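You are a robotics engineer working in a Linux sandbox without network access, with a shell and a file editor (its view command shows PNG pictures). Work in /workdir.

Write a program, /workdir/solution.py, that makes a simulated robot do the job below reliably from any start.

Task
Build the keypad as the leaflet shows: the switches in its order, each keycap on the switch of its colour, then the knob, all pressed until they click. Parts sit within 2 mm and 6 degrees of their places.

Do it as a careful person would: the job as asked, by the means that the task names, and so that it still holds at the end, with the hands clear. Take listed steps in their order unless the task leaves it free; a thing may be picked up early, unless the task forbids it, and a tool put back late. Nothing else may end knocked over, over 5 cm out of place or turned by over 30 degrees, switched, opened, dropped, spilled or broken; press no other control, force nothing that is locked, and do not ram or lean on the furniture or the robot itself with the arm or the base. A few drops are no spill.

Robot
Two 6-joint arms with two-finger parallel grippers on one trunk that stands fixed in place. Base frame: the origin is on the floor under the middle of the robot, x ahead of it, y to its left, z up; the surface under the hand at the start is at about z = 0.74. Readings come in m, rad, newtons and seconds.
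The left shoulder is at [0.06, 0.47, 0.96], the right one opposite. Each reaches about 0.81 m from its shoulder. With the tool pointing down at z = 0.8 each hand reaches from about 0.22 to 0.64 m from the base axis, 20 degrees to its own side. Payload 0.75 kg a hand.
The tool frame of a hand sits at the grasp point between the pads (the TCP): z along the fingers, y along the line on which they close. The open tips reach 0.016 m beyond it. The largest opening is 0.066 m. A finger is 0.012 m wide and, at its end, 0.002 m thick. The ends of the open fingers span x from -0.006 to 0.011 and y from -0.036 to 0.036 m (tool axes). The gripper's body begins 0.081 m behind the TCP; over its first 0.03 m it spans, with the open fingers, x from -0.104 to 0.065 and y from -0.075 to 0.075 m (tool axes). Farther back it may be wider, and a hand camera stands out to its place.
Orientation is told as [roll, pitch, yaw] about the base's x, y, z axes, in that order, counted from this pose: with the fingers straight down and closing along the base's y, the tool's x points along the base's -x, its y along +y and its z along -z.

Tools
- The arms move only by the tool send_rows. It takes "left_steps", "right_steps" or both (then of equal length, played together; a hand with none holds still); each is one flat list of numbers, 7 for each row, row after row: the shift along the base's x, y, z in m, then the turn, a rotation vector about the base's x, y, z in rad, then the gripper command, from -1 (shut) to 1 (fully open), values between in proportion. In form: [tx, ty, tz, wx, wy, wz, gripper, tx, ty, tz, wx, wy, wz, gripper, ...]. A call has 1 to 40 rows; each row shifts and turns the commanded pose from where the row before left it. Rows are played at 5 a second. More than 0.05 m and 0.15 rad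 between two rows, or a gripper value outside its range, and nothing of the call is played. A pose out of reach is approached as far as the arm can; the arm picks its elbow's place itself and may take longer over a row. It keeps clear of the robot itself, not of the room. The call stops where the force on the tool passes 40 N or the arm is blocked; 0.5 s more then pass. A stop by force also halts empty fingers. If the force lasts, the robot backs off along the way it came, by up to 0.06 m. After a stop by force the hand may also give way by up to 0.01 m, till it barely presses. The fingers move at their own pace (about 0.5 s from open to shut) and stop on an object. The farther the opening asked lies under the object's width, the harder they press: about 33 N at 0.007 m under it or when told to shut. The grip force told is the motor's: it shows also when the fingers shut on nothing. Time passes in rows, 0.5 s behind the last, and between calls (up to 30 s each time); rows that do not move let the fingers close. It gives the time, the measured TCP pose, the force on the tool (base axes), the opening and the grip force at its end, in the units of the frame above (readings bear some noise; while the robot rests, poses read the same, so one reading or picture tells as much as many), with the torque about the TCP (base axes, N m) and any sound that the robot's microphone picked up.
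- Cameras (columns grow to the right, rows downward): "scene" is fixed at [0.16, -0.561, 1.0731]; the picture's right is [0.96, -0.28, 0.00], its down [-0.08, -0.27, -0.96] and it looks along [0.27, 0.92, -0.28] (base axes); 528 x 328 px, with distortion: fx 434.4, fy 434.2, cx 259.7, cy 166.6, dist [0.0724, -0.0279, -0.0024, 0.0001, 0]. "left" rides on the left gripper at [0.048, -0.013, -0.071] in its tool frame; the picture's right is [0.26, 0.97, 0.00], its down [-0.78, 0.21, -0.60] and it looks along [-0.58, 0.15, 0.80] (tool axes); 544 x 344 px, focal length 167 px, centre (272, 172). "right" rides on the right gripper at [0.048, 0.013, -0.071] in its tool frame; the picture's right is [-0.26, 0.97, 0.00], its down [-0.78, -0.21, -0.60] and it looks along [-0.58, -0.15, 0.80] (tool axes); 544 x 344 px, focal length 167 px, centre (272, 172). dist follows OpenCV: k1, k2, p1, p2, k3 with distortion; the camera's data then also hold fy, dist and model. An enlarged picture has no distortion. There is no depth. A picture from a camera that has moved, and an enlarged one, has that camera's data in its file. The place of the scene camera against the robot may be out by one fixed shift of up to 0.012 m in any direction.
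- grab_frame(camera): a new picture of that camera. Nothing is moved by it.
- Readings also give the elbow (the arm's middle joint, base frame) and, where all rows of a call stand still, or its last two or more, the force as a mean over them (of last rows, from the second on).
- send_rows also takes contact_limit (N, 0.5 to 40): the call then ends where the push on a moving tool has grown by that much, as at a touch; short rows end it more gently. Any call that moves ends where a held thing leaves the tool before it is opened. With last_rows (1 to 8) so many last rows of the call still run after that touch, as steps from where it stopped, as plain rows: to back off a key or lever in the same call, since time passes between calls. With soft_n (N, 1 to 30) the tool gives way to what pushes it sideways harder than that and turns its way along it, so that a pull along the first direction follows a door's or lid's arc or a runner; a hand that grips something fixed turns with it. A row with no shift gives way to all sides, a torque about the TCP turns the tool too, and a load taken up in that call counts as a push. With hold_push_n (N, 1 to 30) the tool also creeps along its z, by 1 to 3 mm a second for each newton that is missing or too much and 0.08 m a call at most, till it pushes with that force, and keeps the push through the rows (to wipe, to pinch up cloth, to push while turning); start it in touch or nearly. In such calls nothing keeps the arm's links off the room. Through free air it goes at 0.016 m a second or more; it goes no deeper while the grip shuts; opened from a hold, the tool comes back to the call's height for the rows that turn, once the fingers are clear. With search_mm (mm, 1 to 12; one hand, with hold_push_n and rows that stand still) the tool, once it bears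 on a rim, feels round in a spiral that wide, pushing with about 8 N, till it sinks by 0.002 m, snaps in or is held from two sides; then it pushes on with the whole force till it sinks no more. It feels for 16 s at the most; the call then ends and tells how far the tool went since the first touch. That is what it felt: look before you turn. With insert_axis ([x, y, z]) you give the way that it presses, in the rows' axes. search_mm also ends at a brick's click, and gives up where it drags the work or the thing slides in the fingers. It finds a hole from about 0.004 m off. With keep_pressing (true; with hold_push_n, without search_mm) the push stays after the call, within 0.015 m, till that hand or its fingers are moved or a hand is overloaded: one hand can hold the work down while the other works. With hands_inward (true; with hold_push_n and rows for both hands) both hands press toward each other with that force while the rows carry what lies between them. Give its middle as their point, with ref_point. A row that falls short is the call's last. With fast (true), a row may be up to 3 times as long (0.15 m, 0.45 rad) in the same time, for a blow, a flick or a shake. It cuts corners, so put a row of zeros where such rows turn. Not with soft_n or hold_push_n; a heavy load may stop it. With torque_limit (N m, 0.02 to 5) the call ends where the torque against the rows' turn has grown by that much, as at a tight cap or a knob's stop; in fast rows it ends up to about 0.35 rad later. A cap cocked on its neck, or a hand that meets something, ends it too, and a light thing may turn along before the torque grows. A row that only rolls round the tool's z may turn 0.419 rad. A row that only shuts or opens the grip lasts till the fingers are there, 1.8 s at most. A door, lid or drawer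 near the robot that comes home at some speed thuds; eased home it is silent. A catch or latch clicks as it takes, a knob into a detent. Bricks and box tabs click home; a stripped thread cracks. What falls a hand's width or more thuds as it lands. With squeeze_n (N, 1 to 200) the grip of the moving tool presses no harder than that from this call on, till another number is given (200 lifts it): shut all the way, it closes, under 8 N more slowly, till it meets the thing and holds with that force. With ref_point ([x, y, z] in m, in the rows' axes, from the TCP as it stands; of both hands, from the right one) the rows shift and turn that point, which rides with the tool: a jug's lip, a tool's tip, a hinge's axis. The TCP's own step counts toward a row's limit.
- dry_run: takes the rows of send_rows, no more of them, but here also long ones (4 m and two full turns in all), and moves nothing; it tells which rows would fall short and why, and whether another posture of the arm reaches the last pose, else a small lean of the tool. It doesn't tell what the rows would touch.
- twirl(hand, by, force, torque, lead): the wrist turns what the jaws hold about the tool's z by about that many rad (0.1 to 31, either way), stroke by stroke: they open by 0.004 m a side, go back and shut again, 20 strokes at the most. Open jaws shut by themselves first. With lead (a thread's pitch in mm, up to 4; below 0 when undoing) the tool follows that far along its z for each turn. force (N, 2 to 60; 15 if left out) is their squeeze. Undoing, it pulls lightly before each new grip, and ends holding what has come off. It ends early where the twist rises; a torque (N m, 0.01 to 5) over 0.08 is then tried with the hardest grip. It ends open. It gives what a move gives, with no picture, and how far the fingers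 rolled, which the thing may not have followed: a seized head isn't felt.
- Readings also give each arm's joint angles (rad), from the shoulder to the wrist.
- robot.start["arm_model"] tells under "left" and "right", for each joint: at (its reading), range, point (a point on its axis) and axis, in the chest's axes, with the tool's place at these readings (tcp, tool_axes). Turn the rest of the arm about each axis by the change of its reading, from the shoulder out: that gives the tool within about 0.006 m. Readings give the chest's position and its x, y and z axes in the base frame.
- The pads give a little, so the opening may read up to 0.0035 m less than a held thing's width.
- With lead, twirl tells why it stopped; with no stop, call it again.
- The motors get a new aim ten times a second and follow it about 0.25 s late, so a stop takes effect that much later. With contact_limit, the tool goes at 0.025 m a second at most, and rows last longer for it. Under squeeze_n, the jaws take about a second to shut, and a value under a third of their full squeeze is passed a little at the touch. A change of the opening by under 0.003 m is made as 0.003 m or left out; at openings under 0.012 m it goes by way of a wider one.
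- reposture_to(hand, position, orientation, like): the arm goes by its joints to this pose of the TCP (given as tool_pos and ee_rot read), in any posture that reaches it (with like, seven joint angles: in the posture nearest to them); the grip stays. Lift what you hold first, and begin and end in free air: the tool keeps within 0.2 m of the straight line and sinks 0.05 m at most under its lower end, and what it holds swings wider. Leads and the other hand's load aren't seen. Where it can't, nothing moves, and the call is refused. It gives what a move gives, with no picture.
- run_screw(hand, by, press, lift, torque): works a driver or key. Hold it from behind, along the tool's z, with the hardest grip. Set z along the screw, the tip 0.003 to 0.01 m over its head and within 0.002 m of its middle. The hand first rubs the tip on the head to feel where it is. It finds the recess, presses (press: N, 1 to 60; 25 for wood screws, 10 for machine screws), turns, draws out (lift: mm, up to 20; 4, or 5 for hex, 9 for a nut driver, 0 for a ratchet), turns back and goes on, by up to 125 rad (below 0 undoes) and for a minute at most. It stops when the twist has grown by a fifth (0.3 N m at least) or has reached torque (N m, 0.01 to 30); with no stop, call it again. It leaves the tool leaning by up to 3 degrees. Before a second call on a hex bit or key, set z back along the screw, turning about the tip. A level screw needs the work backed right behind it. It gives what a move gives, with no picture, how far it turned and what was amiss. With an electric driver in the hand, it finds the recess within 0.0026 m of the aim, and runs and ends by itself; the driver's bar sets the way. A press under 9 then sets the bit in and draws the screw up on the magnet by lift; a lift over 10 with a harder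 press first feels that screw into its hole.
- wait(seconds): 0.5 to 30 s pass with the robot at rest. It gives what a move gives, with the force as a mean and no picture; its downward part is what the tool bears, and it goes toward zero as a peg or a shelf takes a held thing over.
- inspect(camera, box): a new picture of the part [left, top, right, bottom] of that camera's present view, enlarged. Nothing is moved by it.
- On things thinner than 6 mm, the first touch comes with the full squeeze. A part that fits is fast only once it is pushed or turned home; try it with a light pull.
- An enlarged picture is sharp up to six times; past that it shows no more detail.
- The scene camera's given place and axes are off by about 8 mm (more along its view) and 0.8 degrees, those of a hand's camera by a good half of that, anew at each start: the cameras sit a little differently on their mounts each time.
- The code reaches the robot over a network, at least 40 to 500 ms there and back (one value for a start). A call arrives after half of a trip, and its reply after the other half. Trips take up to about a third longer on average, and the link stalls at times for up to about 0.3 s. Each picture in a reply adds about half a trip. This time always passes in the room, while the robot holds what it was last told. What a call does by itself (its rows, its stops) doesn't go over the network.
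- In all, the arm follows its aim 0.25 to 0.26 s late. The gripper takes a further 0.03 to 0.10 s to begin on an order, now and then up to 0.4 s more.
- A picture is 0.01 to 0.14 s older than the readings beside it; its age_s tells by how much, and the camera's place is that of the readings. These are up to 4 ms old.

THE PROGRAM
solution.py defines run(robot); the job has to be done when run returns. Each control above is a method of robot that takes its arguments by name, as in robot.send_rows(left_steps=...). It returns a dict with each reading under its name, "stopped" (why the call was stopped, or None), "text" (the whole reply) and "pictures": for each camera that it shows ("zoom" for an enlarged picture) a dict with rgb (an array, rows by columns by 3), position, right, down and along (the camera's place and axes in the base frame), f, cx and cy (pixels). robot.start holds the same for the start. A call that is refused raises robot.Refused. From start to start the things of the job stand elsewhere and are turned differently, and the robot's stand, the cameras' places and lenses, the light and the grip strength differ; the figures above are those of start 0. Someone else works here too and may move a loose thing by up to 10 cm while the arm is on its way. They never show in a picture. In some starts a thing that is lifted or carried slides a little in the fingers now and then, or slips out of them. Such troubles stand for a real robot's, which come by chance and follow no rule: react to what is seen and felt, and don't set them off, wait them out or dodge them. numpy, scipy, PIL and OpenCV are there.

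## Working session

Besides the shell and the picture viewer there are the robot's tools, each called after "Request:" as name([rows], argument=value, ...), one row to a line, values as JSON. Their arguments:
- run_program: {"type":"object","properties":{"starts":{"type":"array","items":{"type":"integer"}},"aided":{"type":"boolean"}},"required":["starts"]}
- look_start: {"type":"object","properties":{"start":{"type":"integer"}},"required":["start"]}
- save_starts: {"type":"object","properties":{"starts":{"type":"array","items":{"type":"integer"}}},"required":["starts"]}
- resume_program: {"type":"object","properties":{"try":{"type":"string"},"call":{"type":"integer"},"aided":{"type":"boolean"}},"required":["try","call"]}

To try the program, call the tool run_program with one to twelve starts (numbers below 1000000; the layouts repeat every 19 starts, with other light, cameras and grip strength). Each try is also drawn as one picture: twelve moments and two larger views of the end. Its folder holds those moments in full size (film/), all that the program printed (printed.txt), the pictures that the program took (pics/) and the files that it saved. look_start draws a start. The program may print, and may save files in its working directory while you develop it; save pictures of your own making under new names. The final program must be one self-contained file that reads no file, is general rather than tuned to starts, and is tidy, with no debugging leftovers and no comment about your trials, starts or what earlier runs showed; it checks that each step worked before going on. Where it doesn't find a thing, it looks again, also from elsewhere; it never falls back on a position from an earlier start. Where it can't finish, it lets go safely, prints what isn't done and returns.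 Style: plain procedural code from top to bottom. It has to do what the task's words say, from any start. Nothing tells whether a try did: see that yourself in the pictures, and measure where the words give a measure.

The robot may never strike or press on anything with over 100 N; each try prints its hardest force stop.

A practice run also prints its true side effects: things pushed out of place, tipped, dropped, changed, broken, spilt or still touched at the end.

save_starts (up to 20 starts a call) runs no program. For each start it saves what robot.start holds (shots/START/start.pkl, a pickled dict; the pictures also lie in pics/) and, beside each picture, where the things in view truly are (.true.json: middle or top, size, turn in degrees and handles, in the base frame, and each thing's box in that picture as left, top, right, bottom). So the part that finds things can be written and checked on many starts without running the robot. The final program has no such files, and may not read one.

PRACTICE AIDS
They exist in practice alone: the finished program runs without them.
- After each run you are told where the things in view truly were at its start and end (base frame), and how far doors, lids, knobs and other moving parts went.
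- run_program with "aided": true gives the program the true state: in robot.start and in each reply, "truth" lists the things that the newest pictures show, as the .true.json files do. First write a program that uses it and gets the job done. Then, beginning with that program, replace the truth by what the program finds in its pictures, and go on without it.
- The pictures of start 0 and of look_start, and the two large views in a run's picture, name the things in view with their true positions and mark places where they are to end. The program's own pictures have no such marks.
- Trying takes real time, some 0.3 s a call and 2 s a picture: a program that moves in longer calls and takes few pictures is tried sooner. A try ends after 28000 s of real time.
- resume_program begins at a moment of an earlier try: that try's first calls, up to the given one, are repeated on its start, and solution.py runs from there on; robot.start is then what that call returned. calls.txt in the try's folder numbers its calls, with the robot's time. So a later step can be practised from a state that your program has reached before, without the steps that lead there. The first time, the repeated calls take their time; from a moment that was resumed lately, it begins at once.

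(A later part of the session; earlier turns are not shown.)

```bash
cd /workdir && cat src/i_job.py
```

```text
# ---------------------------------------------------------------- handling the parts

MEETS = {"switch": 5 * MM, "cap": 2.5 * MM, "knob": 11.5 * MM}
LIGHT, FIRM = 14, 35


def pick(world, arm, part, grip):
    """Takes a part off the table, looking at it twice on the way down."""
    arm["opening"] = span(part["kind"], grip) + SPARE
    choose_slant(arm, part["pose"])
    for _ in range(3):
        if not (travel(world, arm, above(arm, part["pose"] @ grip, 0.062))
                and run_in(arm, part["pose"] @ grip, 0.048) and sight_part(arm, part, 0.012)
                and run_in(arm, part["pose"] @ grip, 0.018) and sight_part(arm, part, 0.003)):
            return False
        arrived = creep_to(arm, part["pose"] @ grip, (0.01, 0.005, 0))
        squared = part["pose"] @ spin(yaw_of(grip))
        miss = squared[:3, :3].T @ gap(part["pose"] @ grip, hand(arm))[:3]
        log("  before grip", miss * 1000, arm["force"])  #dev
        if arrived and (np.abs(miss) < np.array([2.5, 4, 1.3]) * MM).all():
            break
    else:
        world["failed"].append(part["pose"] @ grip)
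        return False
    twist = yaw_of(grip)
    part["in hand"] = inv(grip) @ spin(twist) @ shifted(lying(part["kind"], part["tilt"] * np.cos(twist)), -miss * [1, 0, 1])
    world["spots"] = [spot for spot in world["spots"] if np.linalg.norm((spot[1] - part["pose"][:3, 3])[:2]) > 0.016]
    arm["held"], arm["clicked"] = part, False
    set_opening(arm, 0)
    return holding(arm) and rise(arm, 0.03) and holding(arm)


def let_go(arm):
    arm["held"] = None
    set_opening(arm, arm["width"] + SPARE)
    rise(arm, 0.028)


def set_aside(world, arm):
    """Puts the held part down on a free spot. Where the fingers are empty, it notes where to search for the part."""
    part = arm["held"]
    pose = plan_aside(world, arm, part) if holding(arm) else None
    if pose is not None:
        goal = pose @ inv(part["in hand"])
        log("  aside", goal[:3, 3] * 1000, np.degrees(tilt_of(goal)), np.degrees(tilt_of(pose)))  #dev
        choose_slant(arm, goal)
        if travel(world, arm, above(arm, goal, 0.055)) and holding(arm) and run_in(arm, goal, 0.04):
            if run_in(arm, goal, 0.018) and holding(arm) and creep_to(arm, goal, (0.008,)):
                lower(arm, 0.02)
    elif holding(arm):
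        lower(arm, hand(arm)[2, 3] - TABLE)
    world["spots"].append((part["colour"], np.append(hand(arm)[:2, 3], TABLE)))
    let_go(arm)


def meeting_pose(world, part, seat):
    """The hand's pose at which the held part comes to its seat's rim."""
    return shifted(world["case"] @ seat @ inv(part["in hand"]), MEETS[part["kind"]] * UP)


def is_in(off):
    return off[2] < 3.2 * MM and np.linalg.norm(off[:2]) < 2.5 * MM


def insert(world, arm, seat, drift):
    """Brings the held part down onto its seat, aiming against the drift, and presses. Gives how far off it came down."""
    part, kind = arm["held"], arm["held"]["kind"]
    for _ in range(3):
        goal = shifted(meeting_pose(world, part, seat), -drift)
        if not (run_in(arm, goal, 0.015) and creep_to(arm, goal, (0.01, 0.005))
                and sight_keypad(arm, world, seat, 0) and sight_held(arm)):
            return None
        goal = shifted(meeting_pose(world, part, seat), -drift)
        miss = gap(hand(arm), above(arm, goal, hand(arm)[2, 3] - goal[2, 3]))
        log("  aim miss", fmt(miss))  #dev
        if np.linalg.norm(miss[:2]) < 1.3 * MM and np.linalg.norm(miss[3:]) < 0.025:
            break
    creep_to(arm, goal, (0,))
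    log("  at rim", fmt(offset(world["case"] @ seat, hand(arm) @ part["in hand"])), arm["force"])  #dev
    lower(arm, MEETS[kind] + 0.002)
    off = gap(world["case"] @ seat, hand(arm) @ part["in hand"])
    log("  lowered", fmt(offset(world["case"] @ seat, hand(arm) @ part["in hand"])), arm["force"])  #dev
    if not holding(arm):
        return None
    press(arm, FIRM if is_in(off) and kind != "switch" else LIGHT, goal[2, 3] - MEETS[kind] - 2 * MM)
    log("  INSERT", kind, arm["clicked"], fmt(offset(world["case"] @ seat, hand(arm) @ part["in hand"])))  #dev
    return off[:3]


def bring(world, arm, place):
    """Carries the held part to the keypad. Gives its seat once it is in or has slipped out right over it, or None."""
    part, missed = arm["held"], np.zeros(3)
    for _ in range(6):
        cost, seat = plan_seat(world, arm, part["kind"], place, inv(part["in hand"]))
        goal = meeting_pose(world, part, seat)
        if not holding(arm):
            return seat if np.linalg.norm(gap(hand(arm), goal)[:2]) < 0.012 else None
        if not np.isfinite(cost):
            return None
        choose_slant(arm, goal, -world["case"][:3, 0])
        if not (travel(world, arm, above(arm, goal, 0.042)) and holding(arm) and run_in(arm, goal, 0.028) and sight_held(arm)):
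            continue
        if apply(seat @ inv(part["in hand"]), box(7, 0, 0))[:, 2].min() < -2.7 * MM:
            log("  TOO DEEP")  #dev
            return None
        if not sight_keypad(arm, world, seat, 0.008):
            if not find_keypad(world):
                return None
            continue
        off = insert(world, arm, seat, (1.3 * MM * arm["slant"] + 0.4 * MM * outward(arm, goal) + missed) * [1, 1, 0])
        if off is not None:
            if arm["clicked"] or is_in(gap(world["case"] @ seat, hand(arm) @ part["in hand"])):
                return seat
            missed = np.clip(missed + 0.35 * off, -MM, MM)
    world["failed"].append(world["case"] @ seat @ inv(part["in hand"]))
    return None


def push_home(world, arm, kind, seat, height):
    """Presses with the shut fingertips on a part that stands a height over its seat, in the attitude that the hand has."""
    home = frame(hand(arm)[:3, :3], apply(world["case"] @ seat, TOP[kind] * UP))
    goal = shifted(home, (height + 2 * MM) * UP)
    set_opening(arm, 0)
    for _ in range(3):
        if run_in(arm, goal, 0.015) and creep_to(arm, goal, (0.01, 0.005, 0)) and np.linalg.norm(gap(hand(arm), goal)[:2]) < 1.8 * MM:
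            log("  push from", fmt(offset(world["case"] @ seat, hand(arm))))  #dev
            lower(arm, height + 0.005)
            press(arm, FIRM, home[2, 3] - 4 * MM)
            break
    log("  PUSH", arm["clicked"], fmt(offset(world["case"] @ seat, hand(arm))))  #dev
    rise(arm, 0.018)
    set_opening(arm, WIDTH[kind] + SPARE)


def settle(world, arm, kind, seat):
    """Checks that a part that was let go sits on its seat, and pushes it home if it has not clicked yet."""
    for _ in range(4):
        lifted = shifted(seat, (0 if arm["clicked"] else PROUD) * UP)
        off = sight_seated(arm, world, kind, seat) if sight_keypad(arm, world, seat, 0.004, [(kind, lifted)]) else None
        if arm["clicked"]:
            return True
        if off is not None and np.linalg.norm(off[:2]) < 3 * MM:
            push_home(world, arm, kind, seat, max(off[2], PROUD))
        else:
            log("  NO part on seat")  #dev
            rise(arm, 0.005)
    return arm["clicked"]


def shift_case(world):
    """Takes the case by its sides and moves it to where its seats are easy to reach."""
    arm, shift, balls = world["main"], plan_shift(world), hand_balls(WIDEST)
    if shift is None:
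        return
    grips = [spin(yaw, np.array([x, -2, -9]) * MM) @ frame(turn([0, -lean, 0]) @ turn([roll, 0, 0]))
             for x in (0, -20, 20, -40, 40, -60, 60) for yaw in (0, np.pi) for lean in LEANS for roll in (0, 0.1, -0.1, 0.2, -0.2)]
    costs = [max(effort(world, arm, world["case"] @ grip, balls),
                 effort({**world, "case": shifted(world["case"], shift)}, arm, shifted(world["case"], shift) @ grip, balls))
             + 3 * abs(grip[0, 3]) + abs(grip[2, 1]) for grip in grips]
    grip = grips[np.argmin(costs)]
    log("SHIFT", shift, round(min(costs), 2), fmt(offset(np.eye(4), grip)))  #dev
    if not (np.isfinite(min(costs)) and make_room(world, arm)):
        return
    arm["opening"], arm["clicked"] = WIDEST, False
    choose_slant(arm, world["case"] @ grip)
    arm["slant"] *= [0.6, 0.6, 1]
    if (travel(world, arm, above(arm, world["case"] @ grip, 0.055)) and run_in(arm, world["case"] @ grip, 0.04)
            and sight_keypad(arm, world, frame(None, grip[:3, 3] * [1, 0, 0]), 0.008) and run_in(arm, world["case"] @ grip, 0.022)
            and creep_to(arm, world["case"] @ grip, (0.015, 0.007, 0)) and set_opening(arm, 0) and arm["width"] > 0.04):
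        start = hand(arm)
        goal = shifted(start, shift)
        if sweep(arm, upward(start, 0.008) + line(shifted(start, 0.008 * UP), above(arm, goal, 0.015), 0.008)):
            run_in(arm, goal, 0.003)
        lower(arm, 0.012)
        world["case"] = shifted(world["case"], gap(start, hand(arm))[:3] * [1, 1, 0])
    let_go(arm)
    find_keypad(world)


def install(world, kind, colour, place):
    """Gets one part into its place. One that is too far for that is first brought nearer, by either arm."""
    second_choice, shifts = False, 0
    for _ in range(12):
        seats = {lean: plan_seat(world, world["main"], kind, place, grip_on(kind, lean))[0] for lean in SEAT_LEANS}
        if min(seats.values()) > 0.5 and shifts < 3:
            shift_case(world)
            shifts += 1
            continue
        log("LOCATE", colour, kind)  #dev
        arm, part = locate(world, kind, colour, second_choice)
        if part is None:
            return False
        cost, grip, at_once = plan_grip(world, arm, part, seats)
        log("PICK", arm["name"], "direct" if at_once else "relay", *(["lean", round(np.linalg.norm(tilt_of(grip)), 2), "twist", round(np.degrees(yaw_of(grip))), "cost", round(cost, 2), "radius", round(radius(arm, part["pose"]), 3), "tipped", round(part["tilt"], 2)] if grip is not None else []))  #dev
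        second_choice = not np.isfinite(cost) and not second_choice
        if not np.isfinite(cost):
            continue
        picked = pick(world, arm, part, grip)
        seat = bring(world, arm, place) if picked and at_once else None
        if seat is not None:
            let_go(arm)
            if settle(world, arm, kind, seat):
                world["seated"].append((kind, seat_of(kind, place)))
                return True
        elif arm["held"]:
            log("ASIDE", picked, holding(arm))  #dev
            set_aside(world, arm)
    return False


def run(robot):
    arms = [new_arm(robot, name) for name in ("left", "right")]
    world = {"arms": arms, "main": None, "case": None, "leaflet": None, "order": None, "seated": [], "spots": [], "failed": [],
             "table": np.zeros(GRID.shape[:2], bool)}
    log_truth(robot.start)  #dev
    if find_keypad(world):
        steps = [(kind, colour, place) for kind in ("switch", "cap") for place, colour in enumerate(world["order"])]
        steps.append(("knob", "black", 0))
        while steps and install(world, *steps[0]):
            steps.pop(0)
            log("DONE", len(world["seated"]))  #dev
        print("Not done: " + ", ".join(f"{colour} {kind}" for kind, colour, _ in steps) if steps else "The keypad is built.")
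    else:
        print("Nothing is done: the leaflet or the case was not found.")
    for arm in sorted(arms, key=lambda arm: hand(arm)[2, 3]):
        park(world, arm)
```

```bash
cd /workdir && cat src/h_search.py
```

```text
# ---------------------------------------------------------------- searching the table

def park(world, arm):
    side = np.sign(arm["points"][0, 1])
    goal = spin(0, [0.26, 0.32 * side, 1.05])
    return np.linalg.norm(gap(hand(arm), goal)) < 0.06 or travel(world, arm, goal, TRAVEL if world["order"] else 1.03)


def make_room(world, arm):
    return all(park(world, other) for other in world["arms"] if other is not arm)


def visit(world, arm, point):
    """Points the fingers at a place from a little way off, leaning as far as reach and room demand."""
    out = outward(arm, frame(None, point))
    poses = [spin(np.arctan2(out[1], out[0]) + yaw, point) @ frame(turn([0, -lean, 0])) @ frame(None, 0.15 * UP)
             for lean in (0, 0.2, 0.4, 0.6) for yaw in (0, 0.7, -0.7)]
    if not arm["held"]:
        arm["opening"] = WIDEST if arm["calibrated"] else 0.04
    for pose in poses:
        if stretch(arm, pose) < 0.575 and posture(arm, pose) is not None and clearance(world, pose, hand_balls(WIDEST)) > 0.02:
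            if not (make_room(world, arm) and travel(world, arm, pose)):
                return False
            if arm["calibrated"] or calibrate(arm):
                return True
    log("  NO VIEW", arm["name"], point)  #dev
    return False


def scan(world, arm, zoom=1.6):
    """Takes a wide picture of what the fingers point at, and renews what is known of the table there."""
    pic = look(arm, apply(hand(arm), -0.2 * UP), zoom)
    masks = colour_masks(pic)
    view = top_view(pic, eye(arm), masks, TABLE + 0.008)
    shown = blur(view["wood"], 10) > 0.6
    world["table"] |= view["wood"]
    fresh = find_spots(view)
    world["spots"] = fresh + [(colour, place) for colour, place in world["spots"] if not shown[cell_of(place)]
                              and not any(hue == colour and np.linalg.norm(place - new) < 0.03 for hue, new in fresh)]
    log_scan(arm, pic, view, fresh, world)  #dev
    return pic, eye(arm), masks


def read_leaflet(world, arm, guess):
    """Reads the order of the colours from the leaflet's view from above, starting at the end away from the knob."""
    pic = look(arm, apply(guess @ BOARD, PRINTED_KEYS[3]), 3)
    guesses = [(SHAPES["leaflet"], guess)]
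    _, seen, quality = best_fit(arm, [pic], guesses, 0.012, [0.02] * 3 + [0.03] * 3)
    masks, order = colour_masks(pic), []
    for key in PRINTED_KEYS:
        u, v = project(pic, apply(seen @ BOARD, np.vstack([circle(3, 0), circle(6, 0)]) + key)).round().astype(int).T
        shares = {name: masks[name][v.clip(0, len(pic["rgb"]) - 1), u.clip(0, pic["rgb"].shape[1] - 1)].mean() for name in VIVID + ("white",)}
        order += [name for name, share in shares.items() if share > 0.5]
    log("  leaflet", order)  #dev
    if quality > 0.6 and len(set(order)) == 5:
        pose = eye(arm) @ seen
        world["leaflet"], world["order"] = spin(yaw_of(pose), [*pose[:2, 3], TABLE]), order
        log_leaflet(world)  #dev


def look_around(world, shift):
    """Scans the table with both hands from high up, reads the leaflet if need be, and gives where the case may be."""
    cases = []
    for arm in world["arms"]:
        side = np.sign(arm["points"][0, 1])
        if not arm["held"]:
            arm["opening"] = WIDEST
        for pitch in np.array([-0.27, 0, 0.27, 0.54]) + 0.08 * shift:
            pose = spin(-0.3 * side, [0.27, (0.16 + 0.07 * shift) * side, 1.26]) @ frame(turn([0, -pitch, 0])) @ frame(None, -0.216 * UP)
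            if make_room(world, arm) and travel(world, arm, pose, TRAVEL if world["order"] else 1.03):
                scanned = scan(world, arm, 1.3)
                cases.append(find_case(*scanned))
                if not world["order"]:
                    score, guess = find_leaflet(*scanned)
                    if score > 0.3:
                        read_leaflet(world, arm, guess)
    return [pose for score, pose in sorted(cases, key=lambda found: -found[0])[:2] if score > 0.25]


def locate_case(world, near):
    """Looks for the whole keypad from above, round a place, with the arm that is nearer to it."""
    arm = min(world["arms"], key=lambda arm: radius(arm, near) - holding(arm))
    for _ in range(3):
        if not visit(world, arm, near[:3, 3]):
            return False
        score, found = find_case(*scan(world, arm))
        if score < 0.2:
            return False
        if np.linalg.norm(gap(near, found)[:3]) < 0.03:
            shape, pics = keypad_shape(world["seated"]), [look(arm, found[:3, 3], 2.2)]
            guesses = [(shape, found @ spin(end + yaw)) for end in (0, np.pi) for yaw in (-0.1, -0.05, 0, 0.05, 0.1)]
            seen = best_fit(arm, pics, guesses, 0.009, [0.01] * 3 + [0.04] * 3)[1]
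            _, seen, quality = best_fit(arm, pics, [(shape, eye(arm) @ seen)], 0.003, [0.01] * 3 + [0.04] * 3)
            if quality > 0.6:
                world["case"], world["main"] = stand(arm, "case", seen), arm
                return True
        near = found
    return False


def find_keypad(world):
    """Finds the case where it was or else anywhere, and on the first call the leaflet too."""
    if world["case"] is not None and locate_case(world, world["case"]):
        return True
    for shift in range(3):
        places = look_around(world, shift)
        if world["order"] and any(locate_case(world, place) for place in places):
            return True
    return False


def identify(arm, kind, hue, place):
    """Tells from a close picture whether a part of this kind rests at a spot. Gives its tilt and pose, or None."""
    pic = look(arm, place + 0.007 * UP, 6)
    upright = [(other, 0, yaw) for other in (("knob",) if hue == "black" else ("switch", "cap")) for yaw in range(0, 90, 18)]
    tipped = [(kind, tilt, yaw) for tilt in TIPPED[kind] for yaw in range(0, 360, 15)]
    best, needed = None, 0.5
    for options in (upright, tipped):
        guesses = [(loose_shape(other, tilt), spin(np.radians(yaw), [*place[:2], RESTS_AT[other]])) for other, tilt, yaw in options]
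        index, seen, quality = best_fit(arm, [pic], guesses, 0.005, [0.005] * 3 + [0.02, 0.02, 0.3])
        if quality > needed and abs((eye(arm) @ seen)[2, 3] - RESTS_AT[options[index][0]]) < 0.018:
            best = (*options[index][:2], seen)
        if quality > 0.75:
            break
        needed = max(quality + 0.05, 0.6)
    return {"tilt": best[1], "pose": stand(arm, kind, best[2])} if best and best[0] == kind else None


def locate(world, kind, colour, second_choice):
    """Looks at one spot of the colour after another till it finds the part. Gives the arm that saw it, and the part."""
    for shift in range(3):
        visited = []
        for _ in range(6):
            places = [place for hue, place in world["spots"] if hue == colour
                      and np.linalg.norm(place - world["case"][:3, 3]) < 0.5
                      and all(np.linalg.norm(place - other) > 0.025 for other in visited)]
            if not places:
                break
            place = min(places, key=lambda place: np.linalg.norm(place - world["case"][:3, 3]))
            arm = sorted(world["arms"], key=lambda arm: max(radius(arm, frame(None, place)), 0.58) + 0.05 * (arm is not world["main"]))[second_choice]
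            visited.append(place)
            if not visit(world, arm, place):
                continue
            scan(world, arm)
            for hue, spot in sorted(world["spots"], key=lambda spot: spot[0] != colour):
                if (hue == colour or (hue, kind) == ("black", "switch")) and np.linalg.norm(spot - place) < 0.05:
                    visited.append(spot)
                    found = identify(arm, kind, hue, spot)
                    if found:
                        log_part({"kind": kind, "colour": colour, **found})  #dev
                        return arm, {"kind": kind, "colour": colour, **found}
        if shift < 2:
            look_around(world, shift + 1)
    return None, None
```

```bash
cd /workdir && cat src/a_geometry.py src/b_shapes.py src/c_fit.py
```

```text
"""Builds the keypad: switches in the leaflet's order, keycaps by colour, then the knob.

Every thing is located by fitting an edge model to enlarged pictures of a hand camera. Poses are 4x4
matrices. A hand's pose is that of its fingertips: z up along the fingers, y along the closing line,
x away from the camera.
"""
import cv2
import numpy as np
from scipy.spatial import ConvexHull
from scipy.spatial.transform import Rotation
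from dev import *  #dev

MM = 0.001
UP = np.array([0.0, 0.0, 1.0])
TABLE = 0.74
PLATE = TABLE + 19 * MM


# ---------------------------------------------------------------- poses

def frame(rot=None, pos=(0, 0, 0)):
    pose = np.eye(4)
    if rot is not None:
        pose[:3, :3] = rot
    pose[:3, 3] = pos
    return pose


def turn(vector):
    return cv2.Rodrigues(np.asarray(vector, float))[0]


def spin(angle, pos=(0, 0, 0)):
    return frame(turn([0, 0, angle]), pos)


def shifted(pose, shift):
    return frame(pose[:3, :3], pose[:3, 3] + shift)


def inv(pose):
    return frame(pose[:3, :3].T, -pose[:3, :3].T @ pose[:3, 3])


def apply(pose, points):
    return np.asarray(points) @ pose[:3, :3].T + pose[:3, 3]


def gap(a, b):
    """Shift and turn from pose a to pose b, in the outer axes."""
    return np.r_[b[:3, 3] - a[:3, 3], Rotation.from_matrix(b[:3, :3] @ a[:3, :3].T).as_rotvec()]


def offset(a, b):
    """Shift and turn from pose a to pose b, in the axes of a."""
    return gap(np.eye(4), inv(a) @ b)


def tilt_of(pose):
    """The turn about a level axis that takes the vertical to the pose's z."""
    axis = np.cross(UP, pose[:3, 2])
    size = np.linalg.norm(axis)
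    return axis * np.arctan2(size, pose[2, 2]) / max(size, 1e-9)


def yaw_of(pose):
    level = turn(-tilt_of(pose)) @ pose[:3, :3]
    return np.arctan2(level[1, 0], level[0, 0])


def unit(vector):
    return vector / np.linalg.norm(vector)


def wrapped(angle):
    return (angle + np.pi) % (2 * np.pi) - np.pi


# ---------------------------------------------------------------- shapes (sizes in mm)

def box(half_x, half_y, z, x=0.0, y=0.0):
    return np.array([[x + i * half_x, y + j * half_y, z] for i, j in ((1, 1), (-1, 1), (-1, -1), (1, -1))]) * MM


def square(half, z, x=0.0):
    return box(half, half, z, x)


def circle(radius, z, x=0.0, count=32):
    angles = np.arange(count) * 2 * np.pi / count
    return np.c_[x + radius * np.cos(angles), radius * np.sin(angles), np.full(count, z)] * MM


def solid(*rings):
    """The planes of the convex body around these points."""
    return np.unique(ConvexHull(np.vstack(rings)).equations.round(7), axis=0)


def loop(ring, dark=0):
    """Edges round a ring; dark says that the inside is the darker side."""
    return [(a, b, dark) for a, b in zip(ring, np.roll(ring, -1, axis=0))]


def posts(lower, upper):
    return [(a, b, 0) for a, b in zip(lower, upper)]


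def model(edges, solids, piece=2.5 * MM):
    """Cuts edges into short pieces; solids are the bodies that may hide them."""
    pieces, dark = [], []
    for a, b, shade in edges:
        count = round(np.linalg.norm(b - a) / piece)
        cuts = np.linspace(0.06, 0.94, count + 1) if count > 1 else [0.15, 0.85]
        pieces += [(a + (b - a) * s, a + (b - a) * t) for s, t in zip(cuts, cuts[1:])]
        dark += [shade] * (len(cuts) - 1)
    return {"pieces": np.array(pieces), "dark": np.array(dark), "solids": solids}


def switch_shape():
    """From the underside of the flange up: housing, dark well and cross-shaped stem."""
    foot, waist, top = square(7.83, 0), square(7.83, 1.79), square(6.26, 6.18)
    bars = [solid(box(x, y, 6.18), box(x, y, 10.11)) for x, y in ((2.03, 0.61), (0.61, 2.03))]
    quarter = np.array([[2.03, 0.61, 10.11], [0.61, 0.61, 10.11], [0.61, 2.03, 10.11]]) * MM
    cross = np.vstack([apply(spin(k * np.pi / 2), quarter) for k in range(4)])
    edges = loop(foot) + loop(waist) + loop(top) + posts(waist, top) + loop(square(3.62, 6.23), 1) + loop(cross)
    return model(edges, [solid(foot, waist, top)] + bars)


def switch_base():
    foot, waist, top = square(5.9, -4.95), square(6.95, -3.6), square(6.95, 0)
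    return model(loop(foot) + loop(waist) + loop(top) + posts(waist, top), [solid(foot, waist, top)])


def cap_shape():
    foot, waist, top = square(8.85, 0), square(8.75, 4.52), square(6.85, 11.35)
    edges = loop(foot) + loop(waist) + loop(top) + posts(foot, waist) + posts(waist, top)
    return model(edges, [solid(foot, waist, top)])


def knob_shape():
    foot, top = circle(10.96, 0), circle(10.96, 15.94)
    return model(loop(foot, 1) + loop(top), [solid(foot, top)])


def case_shape():
    """The plate's outline, the five sockets and the knob's shaft."""
    tip = circle(2.1, 13.5, SHAFT, 8)
    edges = loop(box(76, 25.85, 0, 0, -2)) + loop(tip)
    for x in SOCKETS:
        edges += loop(square(7.05, -0.4, x), 1)
    return model(edges, [solid(circle(3, 0, SHAFT, 12), circle(3, 11.5, SHAFT, 12), circle(2.1, 13.5, SHAFT, 12))], 4 * MM)


def leaflet_shape():
    """The lower edge of the leaning leaflet and its view of the keypad from above."""
    edges = [(np.array([-0.05, 0, 0]), np.array([0.21, 0, 0]), 0)] + loop(box(92, 31.5, 0, 101, 44.7), 1)
    edges += loop(circle(13, 0, 169, 12) + [0, 47.1 * MM, 0], 1)
    for point in PRINTED_KEYS:
        edges += loop(square(10.8, 0) + point)
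    return joined([(model(edges, [], 10 * MM), BOARD)])


def finger_shape(width):
    """The outline of both fingertips as the hand's camera sees them, and the room they take."""
    edges, solids = [], []
    for s in (-1, 1):
        y = width / 2 / MM - 0.1
        near, far, outer = np.array([[-5.1, s * y, 0], [5.1, s * y, 0], [-4.85, s * (y + 1.88), 0]]) * MM
        edges += [(near, far, s), (far, far + 16 * MM * np.array([0.34, 0.09 * s, 1]), s),
                  (outer + 16 * MM * np.array([-0.2, 0.43 * s, 1]), outer, s)]
        solids.append(solid(box(5.6, 1.4, -0.5, 0, s * (y + 1)), box(23, 10, 60, 4, s * (y + 14))))
    return model(edges, []), solids


def joined(placed):
    """One model of several (shape, pose) pairs."""
    return {"pieces": np.vstack([apply(pose, shape["pieces"]) for shape, pose in placed]),
            "dark": np.concatenate([shape["dark"] for shape, _ in placed]),
            "solids": [planes @ inv(pose) for shape, pose in placed for planes in shape["solids"]]}


PITCH = 19.05
SOCKETS, SHAFT = -54.9 + PITCH * np.arange(5), 56
BOARD = frame(turn([np.radians(63.2), 0, 0]))
PRINTED_KEYS = np.array([[34.6 + 23.05 * k, 47.1, 0] for k in range(5)]) * MM
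SHAPES = {"switch": switch_shape(), "cap": cap_shape(), "knob": knob_shape(),
          "case": case_shape(), "leaflet": leaflet_shape()}
UNDERSIDES = {"switch": switch_base(), "cap": model(loop(square(3.7, 0), 1), []),
              "knob": model(loop(circle(3.5, 0, 0, 8), 1), [])}
TIPPED = {"switch": np.radians([52, 76, 110, 137]), "cap": np.radians([90, 105.5, 180]), "knob": np.radians([90, 180])}
WIDTH = {"switch": 15.6 * MM, "cap": 18 * MM, "knob": 22 * MM}
WIDEST_AT = {"switch": 1 * MM, "cap": 3 * MM, "knob": 8 * MM}
TOP = {"switch": 10 * MM, "cap": 11.5 * MM, "knob": 16 * MM}
RESTS_AT = {"switch": TABLE + 4.95 * MM, "cap": TABLE, "knob": TABLE, "case": PLATE}
SEAT = {"switch": 0.0, "cap": 7 * MM, "knob": 1.8 * MM}
PROUD = 1.3 * MM


def seat_of(kind, place):
    """Where a part belongs, in the case's axes."""
    return frame(None, [(SHAFT if kind == "knob" else SOCKETS[place]) * MM, 0, SEAT[kind]])


def lying(kind, tilt):
    """The pose of a part that has tipped over by an angle, in the axes of an upright one at its place."""
    pose = frame(turn([0, tilt, 0])) @ frame(None, -WIDEST_AT[kind] * UP)
    lowest = min(apply(pose, shape[kind]["pieces"])[..., 2].min() for shape in (SHAPES, UNDERSIDES))
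    return shifted(pose, (TABLE - RESTS_AT[kind] - lowest) * UP)


def loose_shape(kind, tilt):
    """A part as it rests on the table; its underside counts only where it has tipped over."""
    return joined([(shape[kind], lying(kind, tilt)) for shape in (SHAPES, UNDERSIDES)]) if tilt else SHAPES[kind]


def keypad_shape(seated):
    """The case with the parts that are on it, given as (kind, pose) pairs."""
    return joined([(SHAPES["case"], np.eye(4))] + [(SHAPES[kind], pose) for kind, pose in seated])


# ---------------------------------------------------------------- fitting a shape to pictures

def camera_pose(pic):
    u, _, vt = np.linalg.svd(np.array([pic["right"], pic["down"], pic["along"]]).T)
    return frame(u @ vt, pic["position"])


def project(pic, points):
    """Pixels of points given in the camera's axes."""
    return points[..., :2] / np.maximum(points[..., 2:], 1e-4) * pic["f"] + [pic["cx"] - 0.5, pic["cy"] - 0.5]


def hidden(points, solids, eye):
    result = np.zeros(len(points), bool)
    for planes in solids:
        depth = points @ planes[:, :3].T + planes[:, 3] + 0.03 * MM
        rate = (eye - points) @ planes[:, :3].T
        crossing = -depth / np.where(np.abs(rate) < 1e-12, 1e-12, rate)
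        result |= np.where(rate < 0, crossing, 0).max(axis=1) < np.where(rate >= 0, crossing, 1).min(axis=1).clip(max=1)
    return result


def visible(pic, shape, pose):
    """The pieces that show in a picture, and the pixels of their ends."""
    ends = apply(pose, shape["pieces"])
    pixels = project(pic, ends)
    rows, columns = pic["rgb"].shape[:2]
    inside = ((pixels > 3) & (pixels < [columns - 4, rows - 4])).all(axis=(1, 2)) & (ends[..., 2] > 0.01).all(axis=1)
    index = np.flatnonzero(inside & (np.linalg.norm(pixels[:, 1] - pixels[:, 0], axis=1) > 1))
    covered = hidden(shape["pieces"][index].reshape(-1, 3), shape["solids"], inv(pose)[:3, 3])
    covered |= hidden(ends[index].reshape(-1, 3), pic["in front"], np.zeros(3))
    index = index[~covered.reshape(-1, 2).any(axis=1)]
    return index, pixels[index]


def normals(pixels):
    along = pixels[:, 1] - pixels[:, 0]
    return along[:, ::-1] * [1, -1] / np.linalg.norm(along, axis=1, keepdims=True)


def contrast(change, dark):
    """How strong a change of colour is; none where it runs against the expected shade."""
    return np.linalg.norm(change, axis=-1) * (change.sum(axis=-1) * dark <= 0)


def find_edges(pic, pixels, dark, reach):
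    """For each piece the best edge within reach pixels across it: normal, pixel and strength."""
    normal = normals(pixels)
    steps = np.arange(-reach - 1.5, reach + 1.6, 0.5)
    line = pixels[:, :1] + np.linspace(0, 1, 9)[:, None] * (pixels[:, 1:] - pixels[:, :1])
    grid = (line[:, :, None] + steps[:, None] * normal[:, None, None]).astype(np.float32)
    strip = cv2.remap(pic["smooth"], grid.reshape(-1, len(steps), 2), None, cv2.INTER_LINEAR, borderMode=cv2.BORDER_REPLICATE)
    strip = strip.reshape(len(pixels), 9, len(steps), 3).mean(axis=1)
    slope = contrast(strip[:, 2:] - strip[:, :-2], dark[:, None])
    middle = slope[:, 1:-1]
    score = middle * (middle >= slope[:, :-2]) * (middle > slope[:, 2:]) / (1 + (2 * steps[2:-2] / reach) ** 2)
    best = score.argmax(axis=1)
    a, b, c = (slope[np.arange(len(pixels)), best + k] for k in range(3))
    shift = steps[best + 2] + np.clip(0.25 * (a - c) / np.minimum(a - 2 * b + c, -1e-6), -0.5, 0.5)
    return normal, pixels.mean(axis=1) + normal * shift[:, None], b * (score.max(axis=1) > 0)


def fit(pics, shape, pose, sigma, reaches=(8, 6, 4, 3, 2, 2)):
    """Refines a pose in the camera's axes. Also gives the share of the pieces that lie on an edge."""
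    prior, stiffness = pose, 1 / np.asarray(sigma) ** 2
    for reach in reaches:
        marks = []
        for pic in pics:
            index, pixels = visible(pic, shape, pose)
            if len(index):
                marks.append((pic, shape["pieces"][index].mean(axis=1), *find_edges(pic, pixels, shape["dark"][index], reach)))
        if sum(len(mark[1]) for mark in marks) < 12:
            return prior, 0.0
        for _ in range(4):
            slopes, misses, trusts = [], [], []
            for pic, points, normal, found, strength in marks:
                seen = apply(pose, points)
                slope = np.c_[normal, -(normal * seen[:, :2]).sum(axis=1) / seen[:, 2]] * (pic["f"] / seen[:, 2:]) @ pose[:3, :3]
                slopes.append(np.c_[slope, np.cross(points, slope)])
                misses.append(((found - project(pic, seen)) * normal).sum(axis=1))
                trusts.append(strength ** 2 / (strength ** 2 + 9))
            slope, miss, trust = np.vstack(slopes), np.concatenate(misses), np.concatenate(trusts)
            weight = trust / (1 + (miss / (0.3 * reach)) ** 2)
            step = np.linalg.solve(slope.T @ (slope * weight[:, None]) + np.diag(stiffness),
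                                   slope.T @ (weight * miss) + stiffness * offset(pose, prior))
            pose = pose @ frame(turn(step[3:]), step[:3])
    return pose, float(np.mean(trust * (np.abs(miss) < 1)))


def slide(pic, shape, pose, reach):
    """Slides a shape across the picture, by up to reach pixels, to where its edges match best."""
    index, pixels = visible(pic, shape, pose)
    if len(index) < 12:
        return pose
    image = cv2.copyMakeBorder(cv2.GaussianBlur(pic["smooth"], (0, 0), 1.2), reach, reach, reach, reach, cv2.BORDER_REPLICATE)
    by_u, by_v = cv2.Sobel(image, -1, 1, 0) / 8, cv2.Sobel(image, -1, 0, 1) / 8
    score = 0
    for (u, v), normal, dark in zip(pixels.mean(axis=1).round().astype(int), normals(pixels).tolist(), shape["dark"][index]):
        window = np.s_[v:v + 2 * reach + 1, u:u + 2 * reach + 1]
        strength = contrast(by_u[window] * normal[0] + by_v[window] * normal[1], dark)
        score = score + strength / (strength + 5)
    v, u = np.unravel_index(score.argmax(), score.shape)
    depth = apply(pose, shape["pieces"][index].mean(axis=(0, 1)))[2]
    return shifted(pose, np.array([u - reach, v - reach, 0]) * depth / pic["f"])
```

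```bash
cd /workdir && cat src/d_arm.py src/e_look.py
```

```text
# ---------------------------------------------------------------- the arms

JOINTS = [0, 1, 3, 4, 5, 6]
STIFFNESS = np.array([43, 265, 227, 10.4, 37, 10.4])
TIPS = frame(np.diag([-1.0, 1, -1]), [3 * MM, 0, 16 * MM])


def read_tips(reply, name):
    rot = Rotation.from_euler("xyz", reply[name + "_ee_rot"]).as_matrix()
    return frame(rot @ TIPS[:3, :3], reply[name + "_tool_pos"]) @ TIPS


def new_arm(robot, name):
    start = robot.start
    links = start["arm_model"][name]
    chest = frame(np.array(start["chest axes"]).T, start["chest position"])
    u, _, vt = np.linalg.svd(np.array(links["tool_axes"]).T)
    pic = robot.grab_frame(camera=name)["pictures"][name]
    read = read_tips(start, name)
    mount = inv(read) @ camera_pose(pic)
    arm = {"robot": robot, "name": name, "lens": {key: pic[key] for key in ("f", "cx", "cy")},
           "size": np.array(pic["rgb"].shape[1::-1]), "told mount": mount, "mount": mount, "calibrated": False,
           "zero": np.array(links["at"])[JOINTS], "range": np.array(links["range"])[JOINTS],
           "points": apply(chest, np.array(links["point"])[JOINTS]),
           "axes": [unit(chest[:3, :3] @ axis) for axis in np.array(links["axis"])[JOINTS]],
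           "hand": chest @ frame(u @ vt, links["tcp"]) @ TIPS,
           "aim": read, "side": np.zeros(6), "tilt": np.eye(3), "lift": 0.0, "held": None, "clicked": False,
           "opening": start[name + "_grip_width"]}
    arm["joints"] = arm["zero"]
    take_readings(arm, start)
    return arm


def forward(arm, joints):
    """The hand's pose at these joint angles, and how it moves with each."""
    pose, points, axes = np.eye(4), [], []
    for axis, point, angle in zip(arm["axes"], arm["points"], joints - arm["zero"]):
        points.append(apply(pose, point))
        axes.append(pose[:3, :3] @ axis)
        rot = turn(axis * angle)
        pose = pose @ frame(rot, point - rot @ point)
    pose = pose @ arm["hand"]
    return pose, np.vstack([np.cross(axes, pose[:3, 3] - np.array(points)).T, np.transpose(axes)])


def solve(arm, pose, joints):
    """Joint angles for a pose, searched from the given ones, and whether they reach it."""
    for _ in range(20):
        reached, slopes = forward(arm, joints)
        miss = gap(reached, pose)
        if np.abs(miss).max() < 1e-5:
            return joints, True
        step = np.linalg.solve(slopes.T @ slopes + 1e-6 * np.eye(6), slopes.T @ miss)
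        joints = joints + step / max(1, np.abs(step).max() / 0.4)
    return joints, False


def outward(arm, pose):
    return unit((pose[:3, 3] - arm["points"][0]) * [1, 1, 0])


def radius(arm, pose):
    return np.linalg.norm((pose[:3, 3] - arm["points"][0])[:2])


def corrected(arm, read):
    """The readings are tilted and too high or low by what the camera last showed; this takes it out."""
    return frame(arm["tilt"] @ read[:3, :3], read[:3, 3] + arm["lift"] * UP)


def as_read(arm, pose):
    return frame(arm["tilt"].T @ pose[:3, :3], pose[:3, 3] - arm["lift"] * UP)


def hand(arm):
    return corrected(arm, arm["read"])


def take_readings(arm, reply):
    name = arm["name"]
    arm["read"] = read_tips(reply, name)
    arm["joints"] = solve(arm, arm["read"], np.array(reply[name + "_joint angles"])[JOINTS])[0]
    arm["width"] = reply[name + "_grip_width"]
    arm["force"] = np.array(reply.get(name + "_mean force", reply[name + "_wrist_force"]))


def send(arm, aims):
    """Commands the hand through these poses. Tells whether it got through unhindered."""
    lag = arm["aim"][:3, 3] - arm["read"][:3, 3]
    grip = np.clip(arm["opening"] / 0.033 - 1, -1, 1)
    for first in range(0, len(aims), 40):
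        batch = aims[first:first + 40]
        steps = [float(value) for a, b in zip([arm["aim"]] + batch, batch)
                 for value in (*gap(a @ inv(TIPS), b @ inv(TIPS)), grip)]
        try:
            reply = arm["robot"].send_rows(**{arm["name"] + "_steps": steps})
        except arm["robot"].Refused:
            log("  NO refused")  #dev
            return False
        take_readings(arm, reply)
        sounds = " ".join(text for text in reply["text"].splitlines() if text.startswith("heard"))
        arm["clicked"] = arm["clicked"] or "snap" in sounds or "click" in sounds
        log_move(arm, aims, reply)  #dev
        if reply["stopped"] or "out of reach" in reply["text"]:
            arm["aim"] = arm["read"] if reply["stopped"] else shifted(arm["read"], lag)
            return False
        arm["aim"] = batch[-1]
    return True


def set_opening(arm, opening):
    arm["opening"] = opening
    return send(arm, [arm["aim"]] * 2)


def play(arm, pose):
    """How far each joint trails its command while it moves; the shoulder's grows with its load."""
    return np.array([4.5, 24 * radius(arm, pose), 5.5, 1.5, 2.5, 3]) * 0.001


def sweep(arm, poses):
    """Leads the hand through close-set poses, with each joint's command ahead by its play."""
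    joints, side = arm["joints"], arm["side"]
    bias = gap(forward(arm, joints + side * play(arm, arm["read"]))[0], arm["aim"])
    aims = []
    for pose in poses:
        ahead, reached = solve(arm, as_read(arm, pose), joints)
        if reached:
            side = np.clip(side + (ahead - joints) / 0.002, -1, 1)
            joints = ahead
        aim = forward(arm, joints + side * play(arm, pose))[0]
        aims += line(aims[-1] if aims else arm["aim"], frame(turn(bias[3:]) @ aim[:3, :3], aim[:3, 3] + bias[:3]), 0.045, 0.14)
    arm["side"] = side
    return send(arm, aims + aims[-1:])


def line(a, b, step=0.025, angle=0.11):
    """Evenly set poses from just after a to b."""
    change = gap(a, b)
    count = int(max(np.linalg.norm(change[:3]) / step, np.linalg.norm(change[3:]) / angle)) + 1
    return [frame(turn(change[3:] * s) @ a[:3, :3], a[:3, 3] + change[:3] * s) for s in np.arange(1, count + 1) / count]


def creep(arm, shift):
    """A small shift of the command; the hand follows it closely while no joint turns back."""
    aims = line(arm["aim"], shifted(arm["aim"], shift), 0.004)
    return send(arm, aims + aims[-1:])


def upward(pose, height):
    """Poses straight up, close-set at first, where the joints turn back."""
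    near = shifted(pose, min(height, 0.004) * UP)
    return line(pose, near, 0.002) + line(near, shifted(pose, height * UP), 0.012) if height > 0 else []


def rise(arm, height):
    return sweep(arm, upward(hand(arm), height))


def choose_slant(arm, goal, towards=UP):
    """Sets the way down to a goal: a little outward and sideways, so that no joint stops or turns back on it."""
    out = outward(arm, goal)
    across = np.cross(UP, out)
    arm["slant"] = 0.25 * out + np.copysign(0.25, across @ towards) * across - UP


def above(arm, goal, height):
    return shifted(goal, -height * arm["slant"])


def run_in(arm, goal, height):
    """Comes down the slant to a height over the goal, in the goal's attitude."""
    a, b = above(arm, goal, height + 0.012), above(arm, goal, height)
    return sweep(arm, line(hand(arm), a) + line(a, b, 0.005))


def creep_to(arm, goal, heights):
    return all(creep(arm, above(arm, goal, height)[:3, 3] - hand(arm)[:3, 3]) for height in heights)


def lower(arm, distance):
    """Creeps on down, by a distance at the most, till something holds the hand back or clicks."""
    start = arm["read"][2, 3]
    for asked in np.arange(0.0025, distance + 0.0025, 0.0025):
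        if not creep(arm, arm["slant"] * [0.001, 0.001, 0.0025]) or arm["clicked"] or asked - (start - arm["read"][2, 3]) > 0.002:
            return True
    return False


def press(arm, limit, floor):
    """Pushes straight down ever harder, till it clicks or force or height is at its limit, and eases off."""
    start, slopes = arm["aim"], forward(arm, arm["joints"])[1]
    per_newton = slopes @ (slopes[:3].T @ -UP / STIFFNESS)
    aims, force = [], 0
    while not arm["clicked"] and arm["force"][2] < limit and force < limit + 15 and hand(arm)[2, 3] > floor:
        force += np.clip(limit + 1 - arm["force"][2], 2, 4)
        aims.append(frame(turn(per_newton[3:] * force) @ start[:3, :3], start[:3, 3] + per_newton[:3] * force))
        if not send(arm, aims[-1:] * 2):
            return arm["clicked"]
    log("  pressed", arm["clicked"], arm["force"], "cmd", force)  #dev
    send(arm, aims[-2::-2] + [start])
    return arm["clicked"]


# ---------------------------------------------------------------- looking with a hand's camera

def eye(arm):
    return hand(arm) @ arm["mount"]


def look(arm, point, zoom):
    """An enlarged picture round a point, with the bodies that stand in front: the fingers and what they hold."""
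    half = arm["size"] / 2 / zoom
    centre = np.clip(project(arm["lens"], apply(inv(eye(arm)), point)), half + 0.01, arm["size"] - half - 0.01)
    reply = arm["robot"].inspect(camera=arm["name"], box=[float(value) for value in (*(centre - half), *(centre + half))])
    pic = dict(reply["pictures"]["zoom"])
    arm["read"] = camera_pose(pic) @ inv(arm["told mount"])
    pic["smooth"] = cv2.GaussianBlur(pic["rgb"].astype(np.float32), (0, 0), 0.7)
    bodies = finger_shape(arm["width"])[1]
    if arm["held"]:
        bodies += [planes @ inv(arm["held"]["in hand"]) for planes in SHAPES[arm["held"]["kind"]]["solids"]]
    pic["in front"] = [planes @ arm["mount"] for planes in bodies]
    log_truth(reply)  #dev
    return pic


def calibrate(arm):
    """Finds how the camera really sits on the hand from where it sees the fingertips."""
    pic = look(arm, hand(arm)[:3, 3], 3)
    pic["in front"] = []
    shape = finger_shape(arm["width"])[0]
    starts = [slide(pic, shape, shifted(inv(arm["told mount"]), depth * MM * UP), 90) for depth in range(-18, 19, 6)]
    fits = [fit([pic], shape, start, [0.01] * 3 + [0.006] * 3, (20, 14, 10, 8, 6, 4, 3, 2, 2)) for start in starts]
    pose, quality = max(fits, key=lambda found: found[1])
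    log("calibrate", arm["name"], round(quality, 2), fmt(offset(inv(arm["told mount"]), pose)))  #dev
    show([pic], shape, pose, "fingers")  #dev
    if quality > 0.85:
        arm["mount"], arm["calibrated"] = inv(pose), True
    return arm["calibrated"]


def stand(arm, kind, seen):
    """Takes a pose in the camera's axes as that of a thing upright on the table, and corrects the readings by it."""
    arm["tilt"] = turn(-tilt_of(eye(arm) @ seen)) @ arm["tilt"]
    arm["lift"] += RESTS_AT[kind] - (eye(arm) @ seen)[2, 3]
    return spin(yaw_of(eye(arm) @ seen), (eye(arm) @ seen)[:3, 3])


def best_fit(arm, pics, guesses, reach, sigma):
    """Fits each (shape, pose) guess from up to reach away. Gives the best: its index, its pose as seen, its quality."""
    fits = []
    for shape, pose in guesses:
        seen = inv(eye(arm)) @ pose
        pixels = int(reach * pics[0]["f"] / np.linalg.norm(seen[:3, 3]))
        fits.append(fit(pics, shape, slide(pics[0], shape, seen, pixels) if pixels else seen, sigma))
    index = int(np.argmax([quality for _, quality in fits]))
    log("  fit", sys._getframe(1).f_code.co_name, np.round([q for _, q in fits] if len(fits) < 20 else sorted(q for _, q in fits)[-5:], 2), "vs guess", fmt(gap(guesses[index][1], eye(arm) @ fits[index][0])), "tilt", np.degrees(tilt_of(frame(arm["tilt"]))).round(1), round(arm["lift"] * 1000, 1))  #dev
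    show(pics, guesses[index][0], fits[index][0], sys._getframe(1).f_code.co_name)  #dev
    return index, *fits[index]


def at_depths(arm, shape, pose):
    """Guesses nearer to the camera and farther off, since a fit can catch on the wrong one of two close edges."""
    ray = unit(pose[:3, 3] - eye(arm)[:3, 3])
    return [(shape, shifted(pose, step * MM * ray)) for step in (0, -2.5, 2.5, 5)]


def sight_part(arm, part, reach):
    """Renews the pose of a loose part, and tells whether it is still there."""
    pic = look(arm, apply(part["pose"], 0.004 * UP), 6)
    guesses = at_depths(arm, loose_shape(part["kind"], part["tilt"]), part["pose"])
    _, seen, quality = best_fit(arm, [pic], guesses, reach, [0.004] * 3 + [0.01, 0.01, 0.1])
    if quality > 0.45:
        part["pose"] = stand(arm, part["kind"], seen)
    return quality > 0.45


def sight_keypad(arm, world, seat, reach, extra=()):
    """Renews the pose of the case with all that sits on it, from a wide picture and a close one of the given seat."""
    centre = apply(world["case"], seat[:3, 3])
    pics = [look(arm, (centre + world["case"][:3, 3]) / 2, 1.7), look(arm, centre, 4)]
    sigma = [0.004] * 3 + [0.01, 0.01, 0.03] if reach else [0.001] * 3 + [0.002] * 3
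    shape = keypad_shape(world["seated"] + list(extra))
    guesses = [(shape, world["case"] @ seat @ spin(yaw) @ inv(seat)) for yaw in ((0, -0.035, 0.035) if reach > 0.005 else (0,))]
    _, seen, quality = best_fit(arm, pics, guesses, reach, sigma)
    one_key_off = [(shape, eye(arm) @ seen @ frame(None, [step * MM, 0, 0])) for step in (-PITCH, PITCH)]
    if quality < 0.4 or (reach > 0.005 and best_fit(arm, pics, one_key_off, reach, sigma)[2] > quality + 0.06):
        return False
    world["case"] = stand(arm, "case", seen)
    return True


def sight_seated(arm, world, kind, seat):
    """How far a part is from its seat, as shift and turn; None where it is not seen there."""
    pose = world["case"] @ seat
    pic = look(arm, apply(pose, 0.006 * UP), 6)
    guesses = [(SHAPES[kind], shifted(pose, height * UP)) for height in (0, 2 * MM)]
    _, seen, quality = best_fit(arm, [pic], guesses, 0.003, [0.003] * 3 + [0.03] * 3)
    log("  seated", kind, fmt(offset(pose, eye(arm) @ seen)))  #dev
    return offset(pose, eye(arm) @ seen) if quality > 0.4 else None


def holding(arm):
    return arm["held"] is not None and arm["width"] > 0.55 * WIDTH[arm["held"]["kind"]]


def sight_held(arm):
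    """Checks that the part is still between the fingers and measures how it sits there."""
    if not holding(arm):
        return False
    part = arm["held"]
    pic = look(arm, apply(hand(arm) @ part["in hand"], 0.004 * UP), 6)
    pic["in front"] = pic["in front"][:2]
    guesses = at_depths(arm, SHAPES[part["kind"]], hand(arm) @ part["in hand"])
    _, seen, quality = best_fit(arm, [pic], guesses, 0.004, [0.003] * 3 + [0.01, 0.05, 0.01])
    log("  held", fmt(offset(np.eye(4), arm["mount"] @ seen)), "width", arm["width"])  #dev
    if quality > 0.4:
        part["in hand"] = arm["mount"] @ seen
    return quality > 0.4
```

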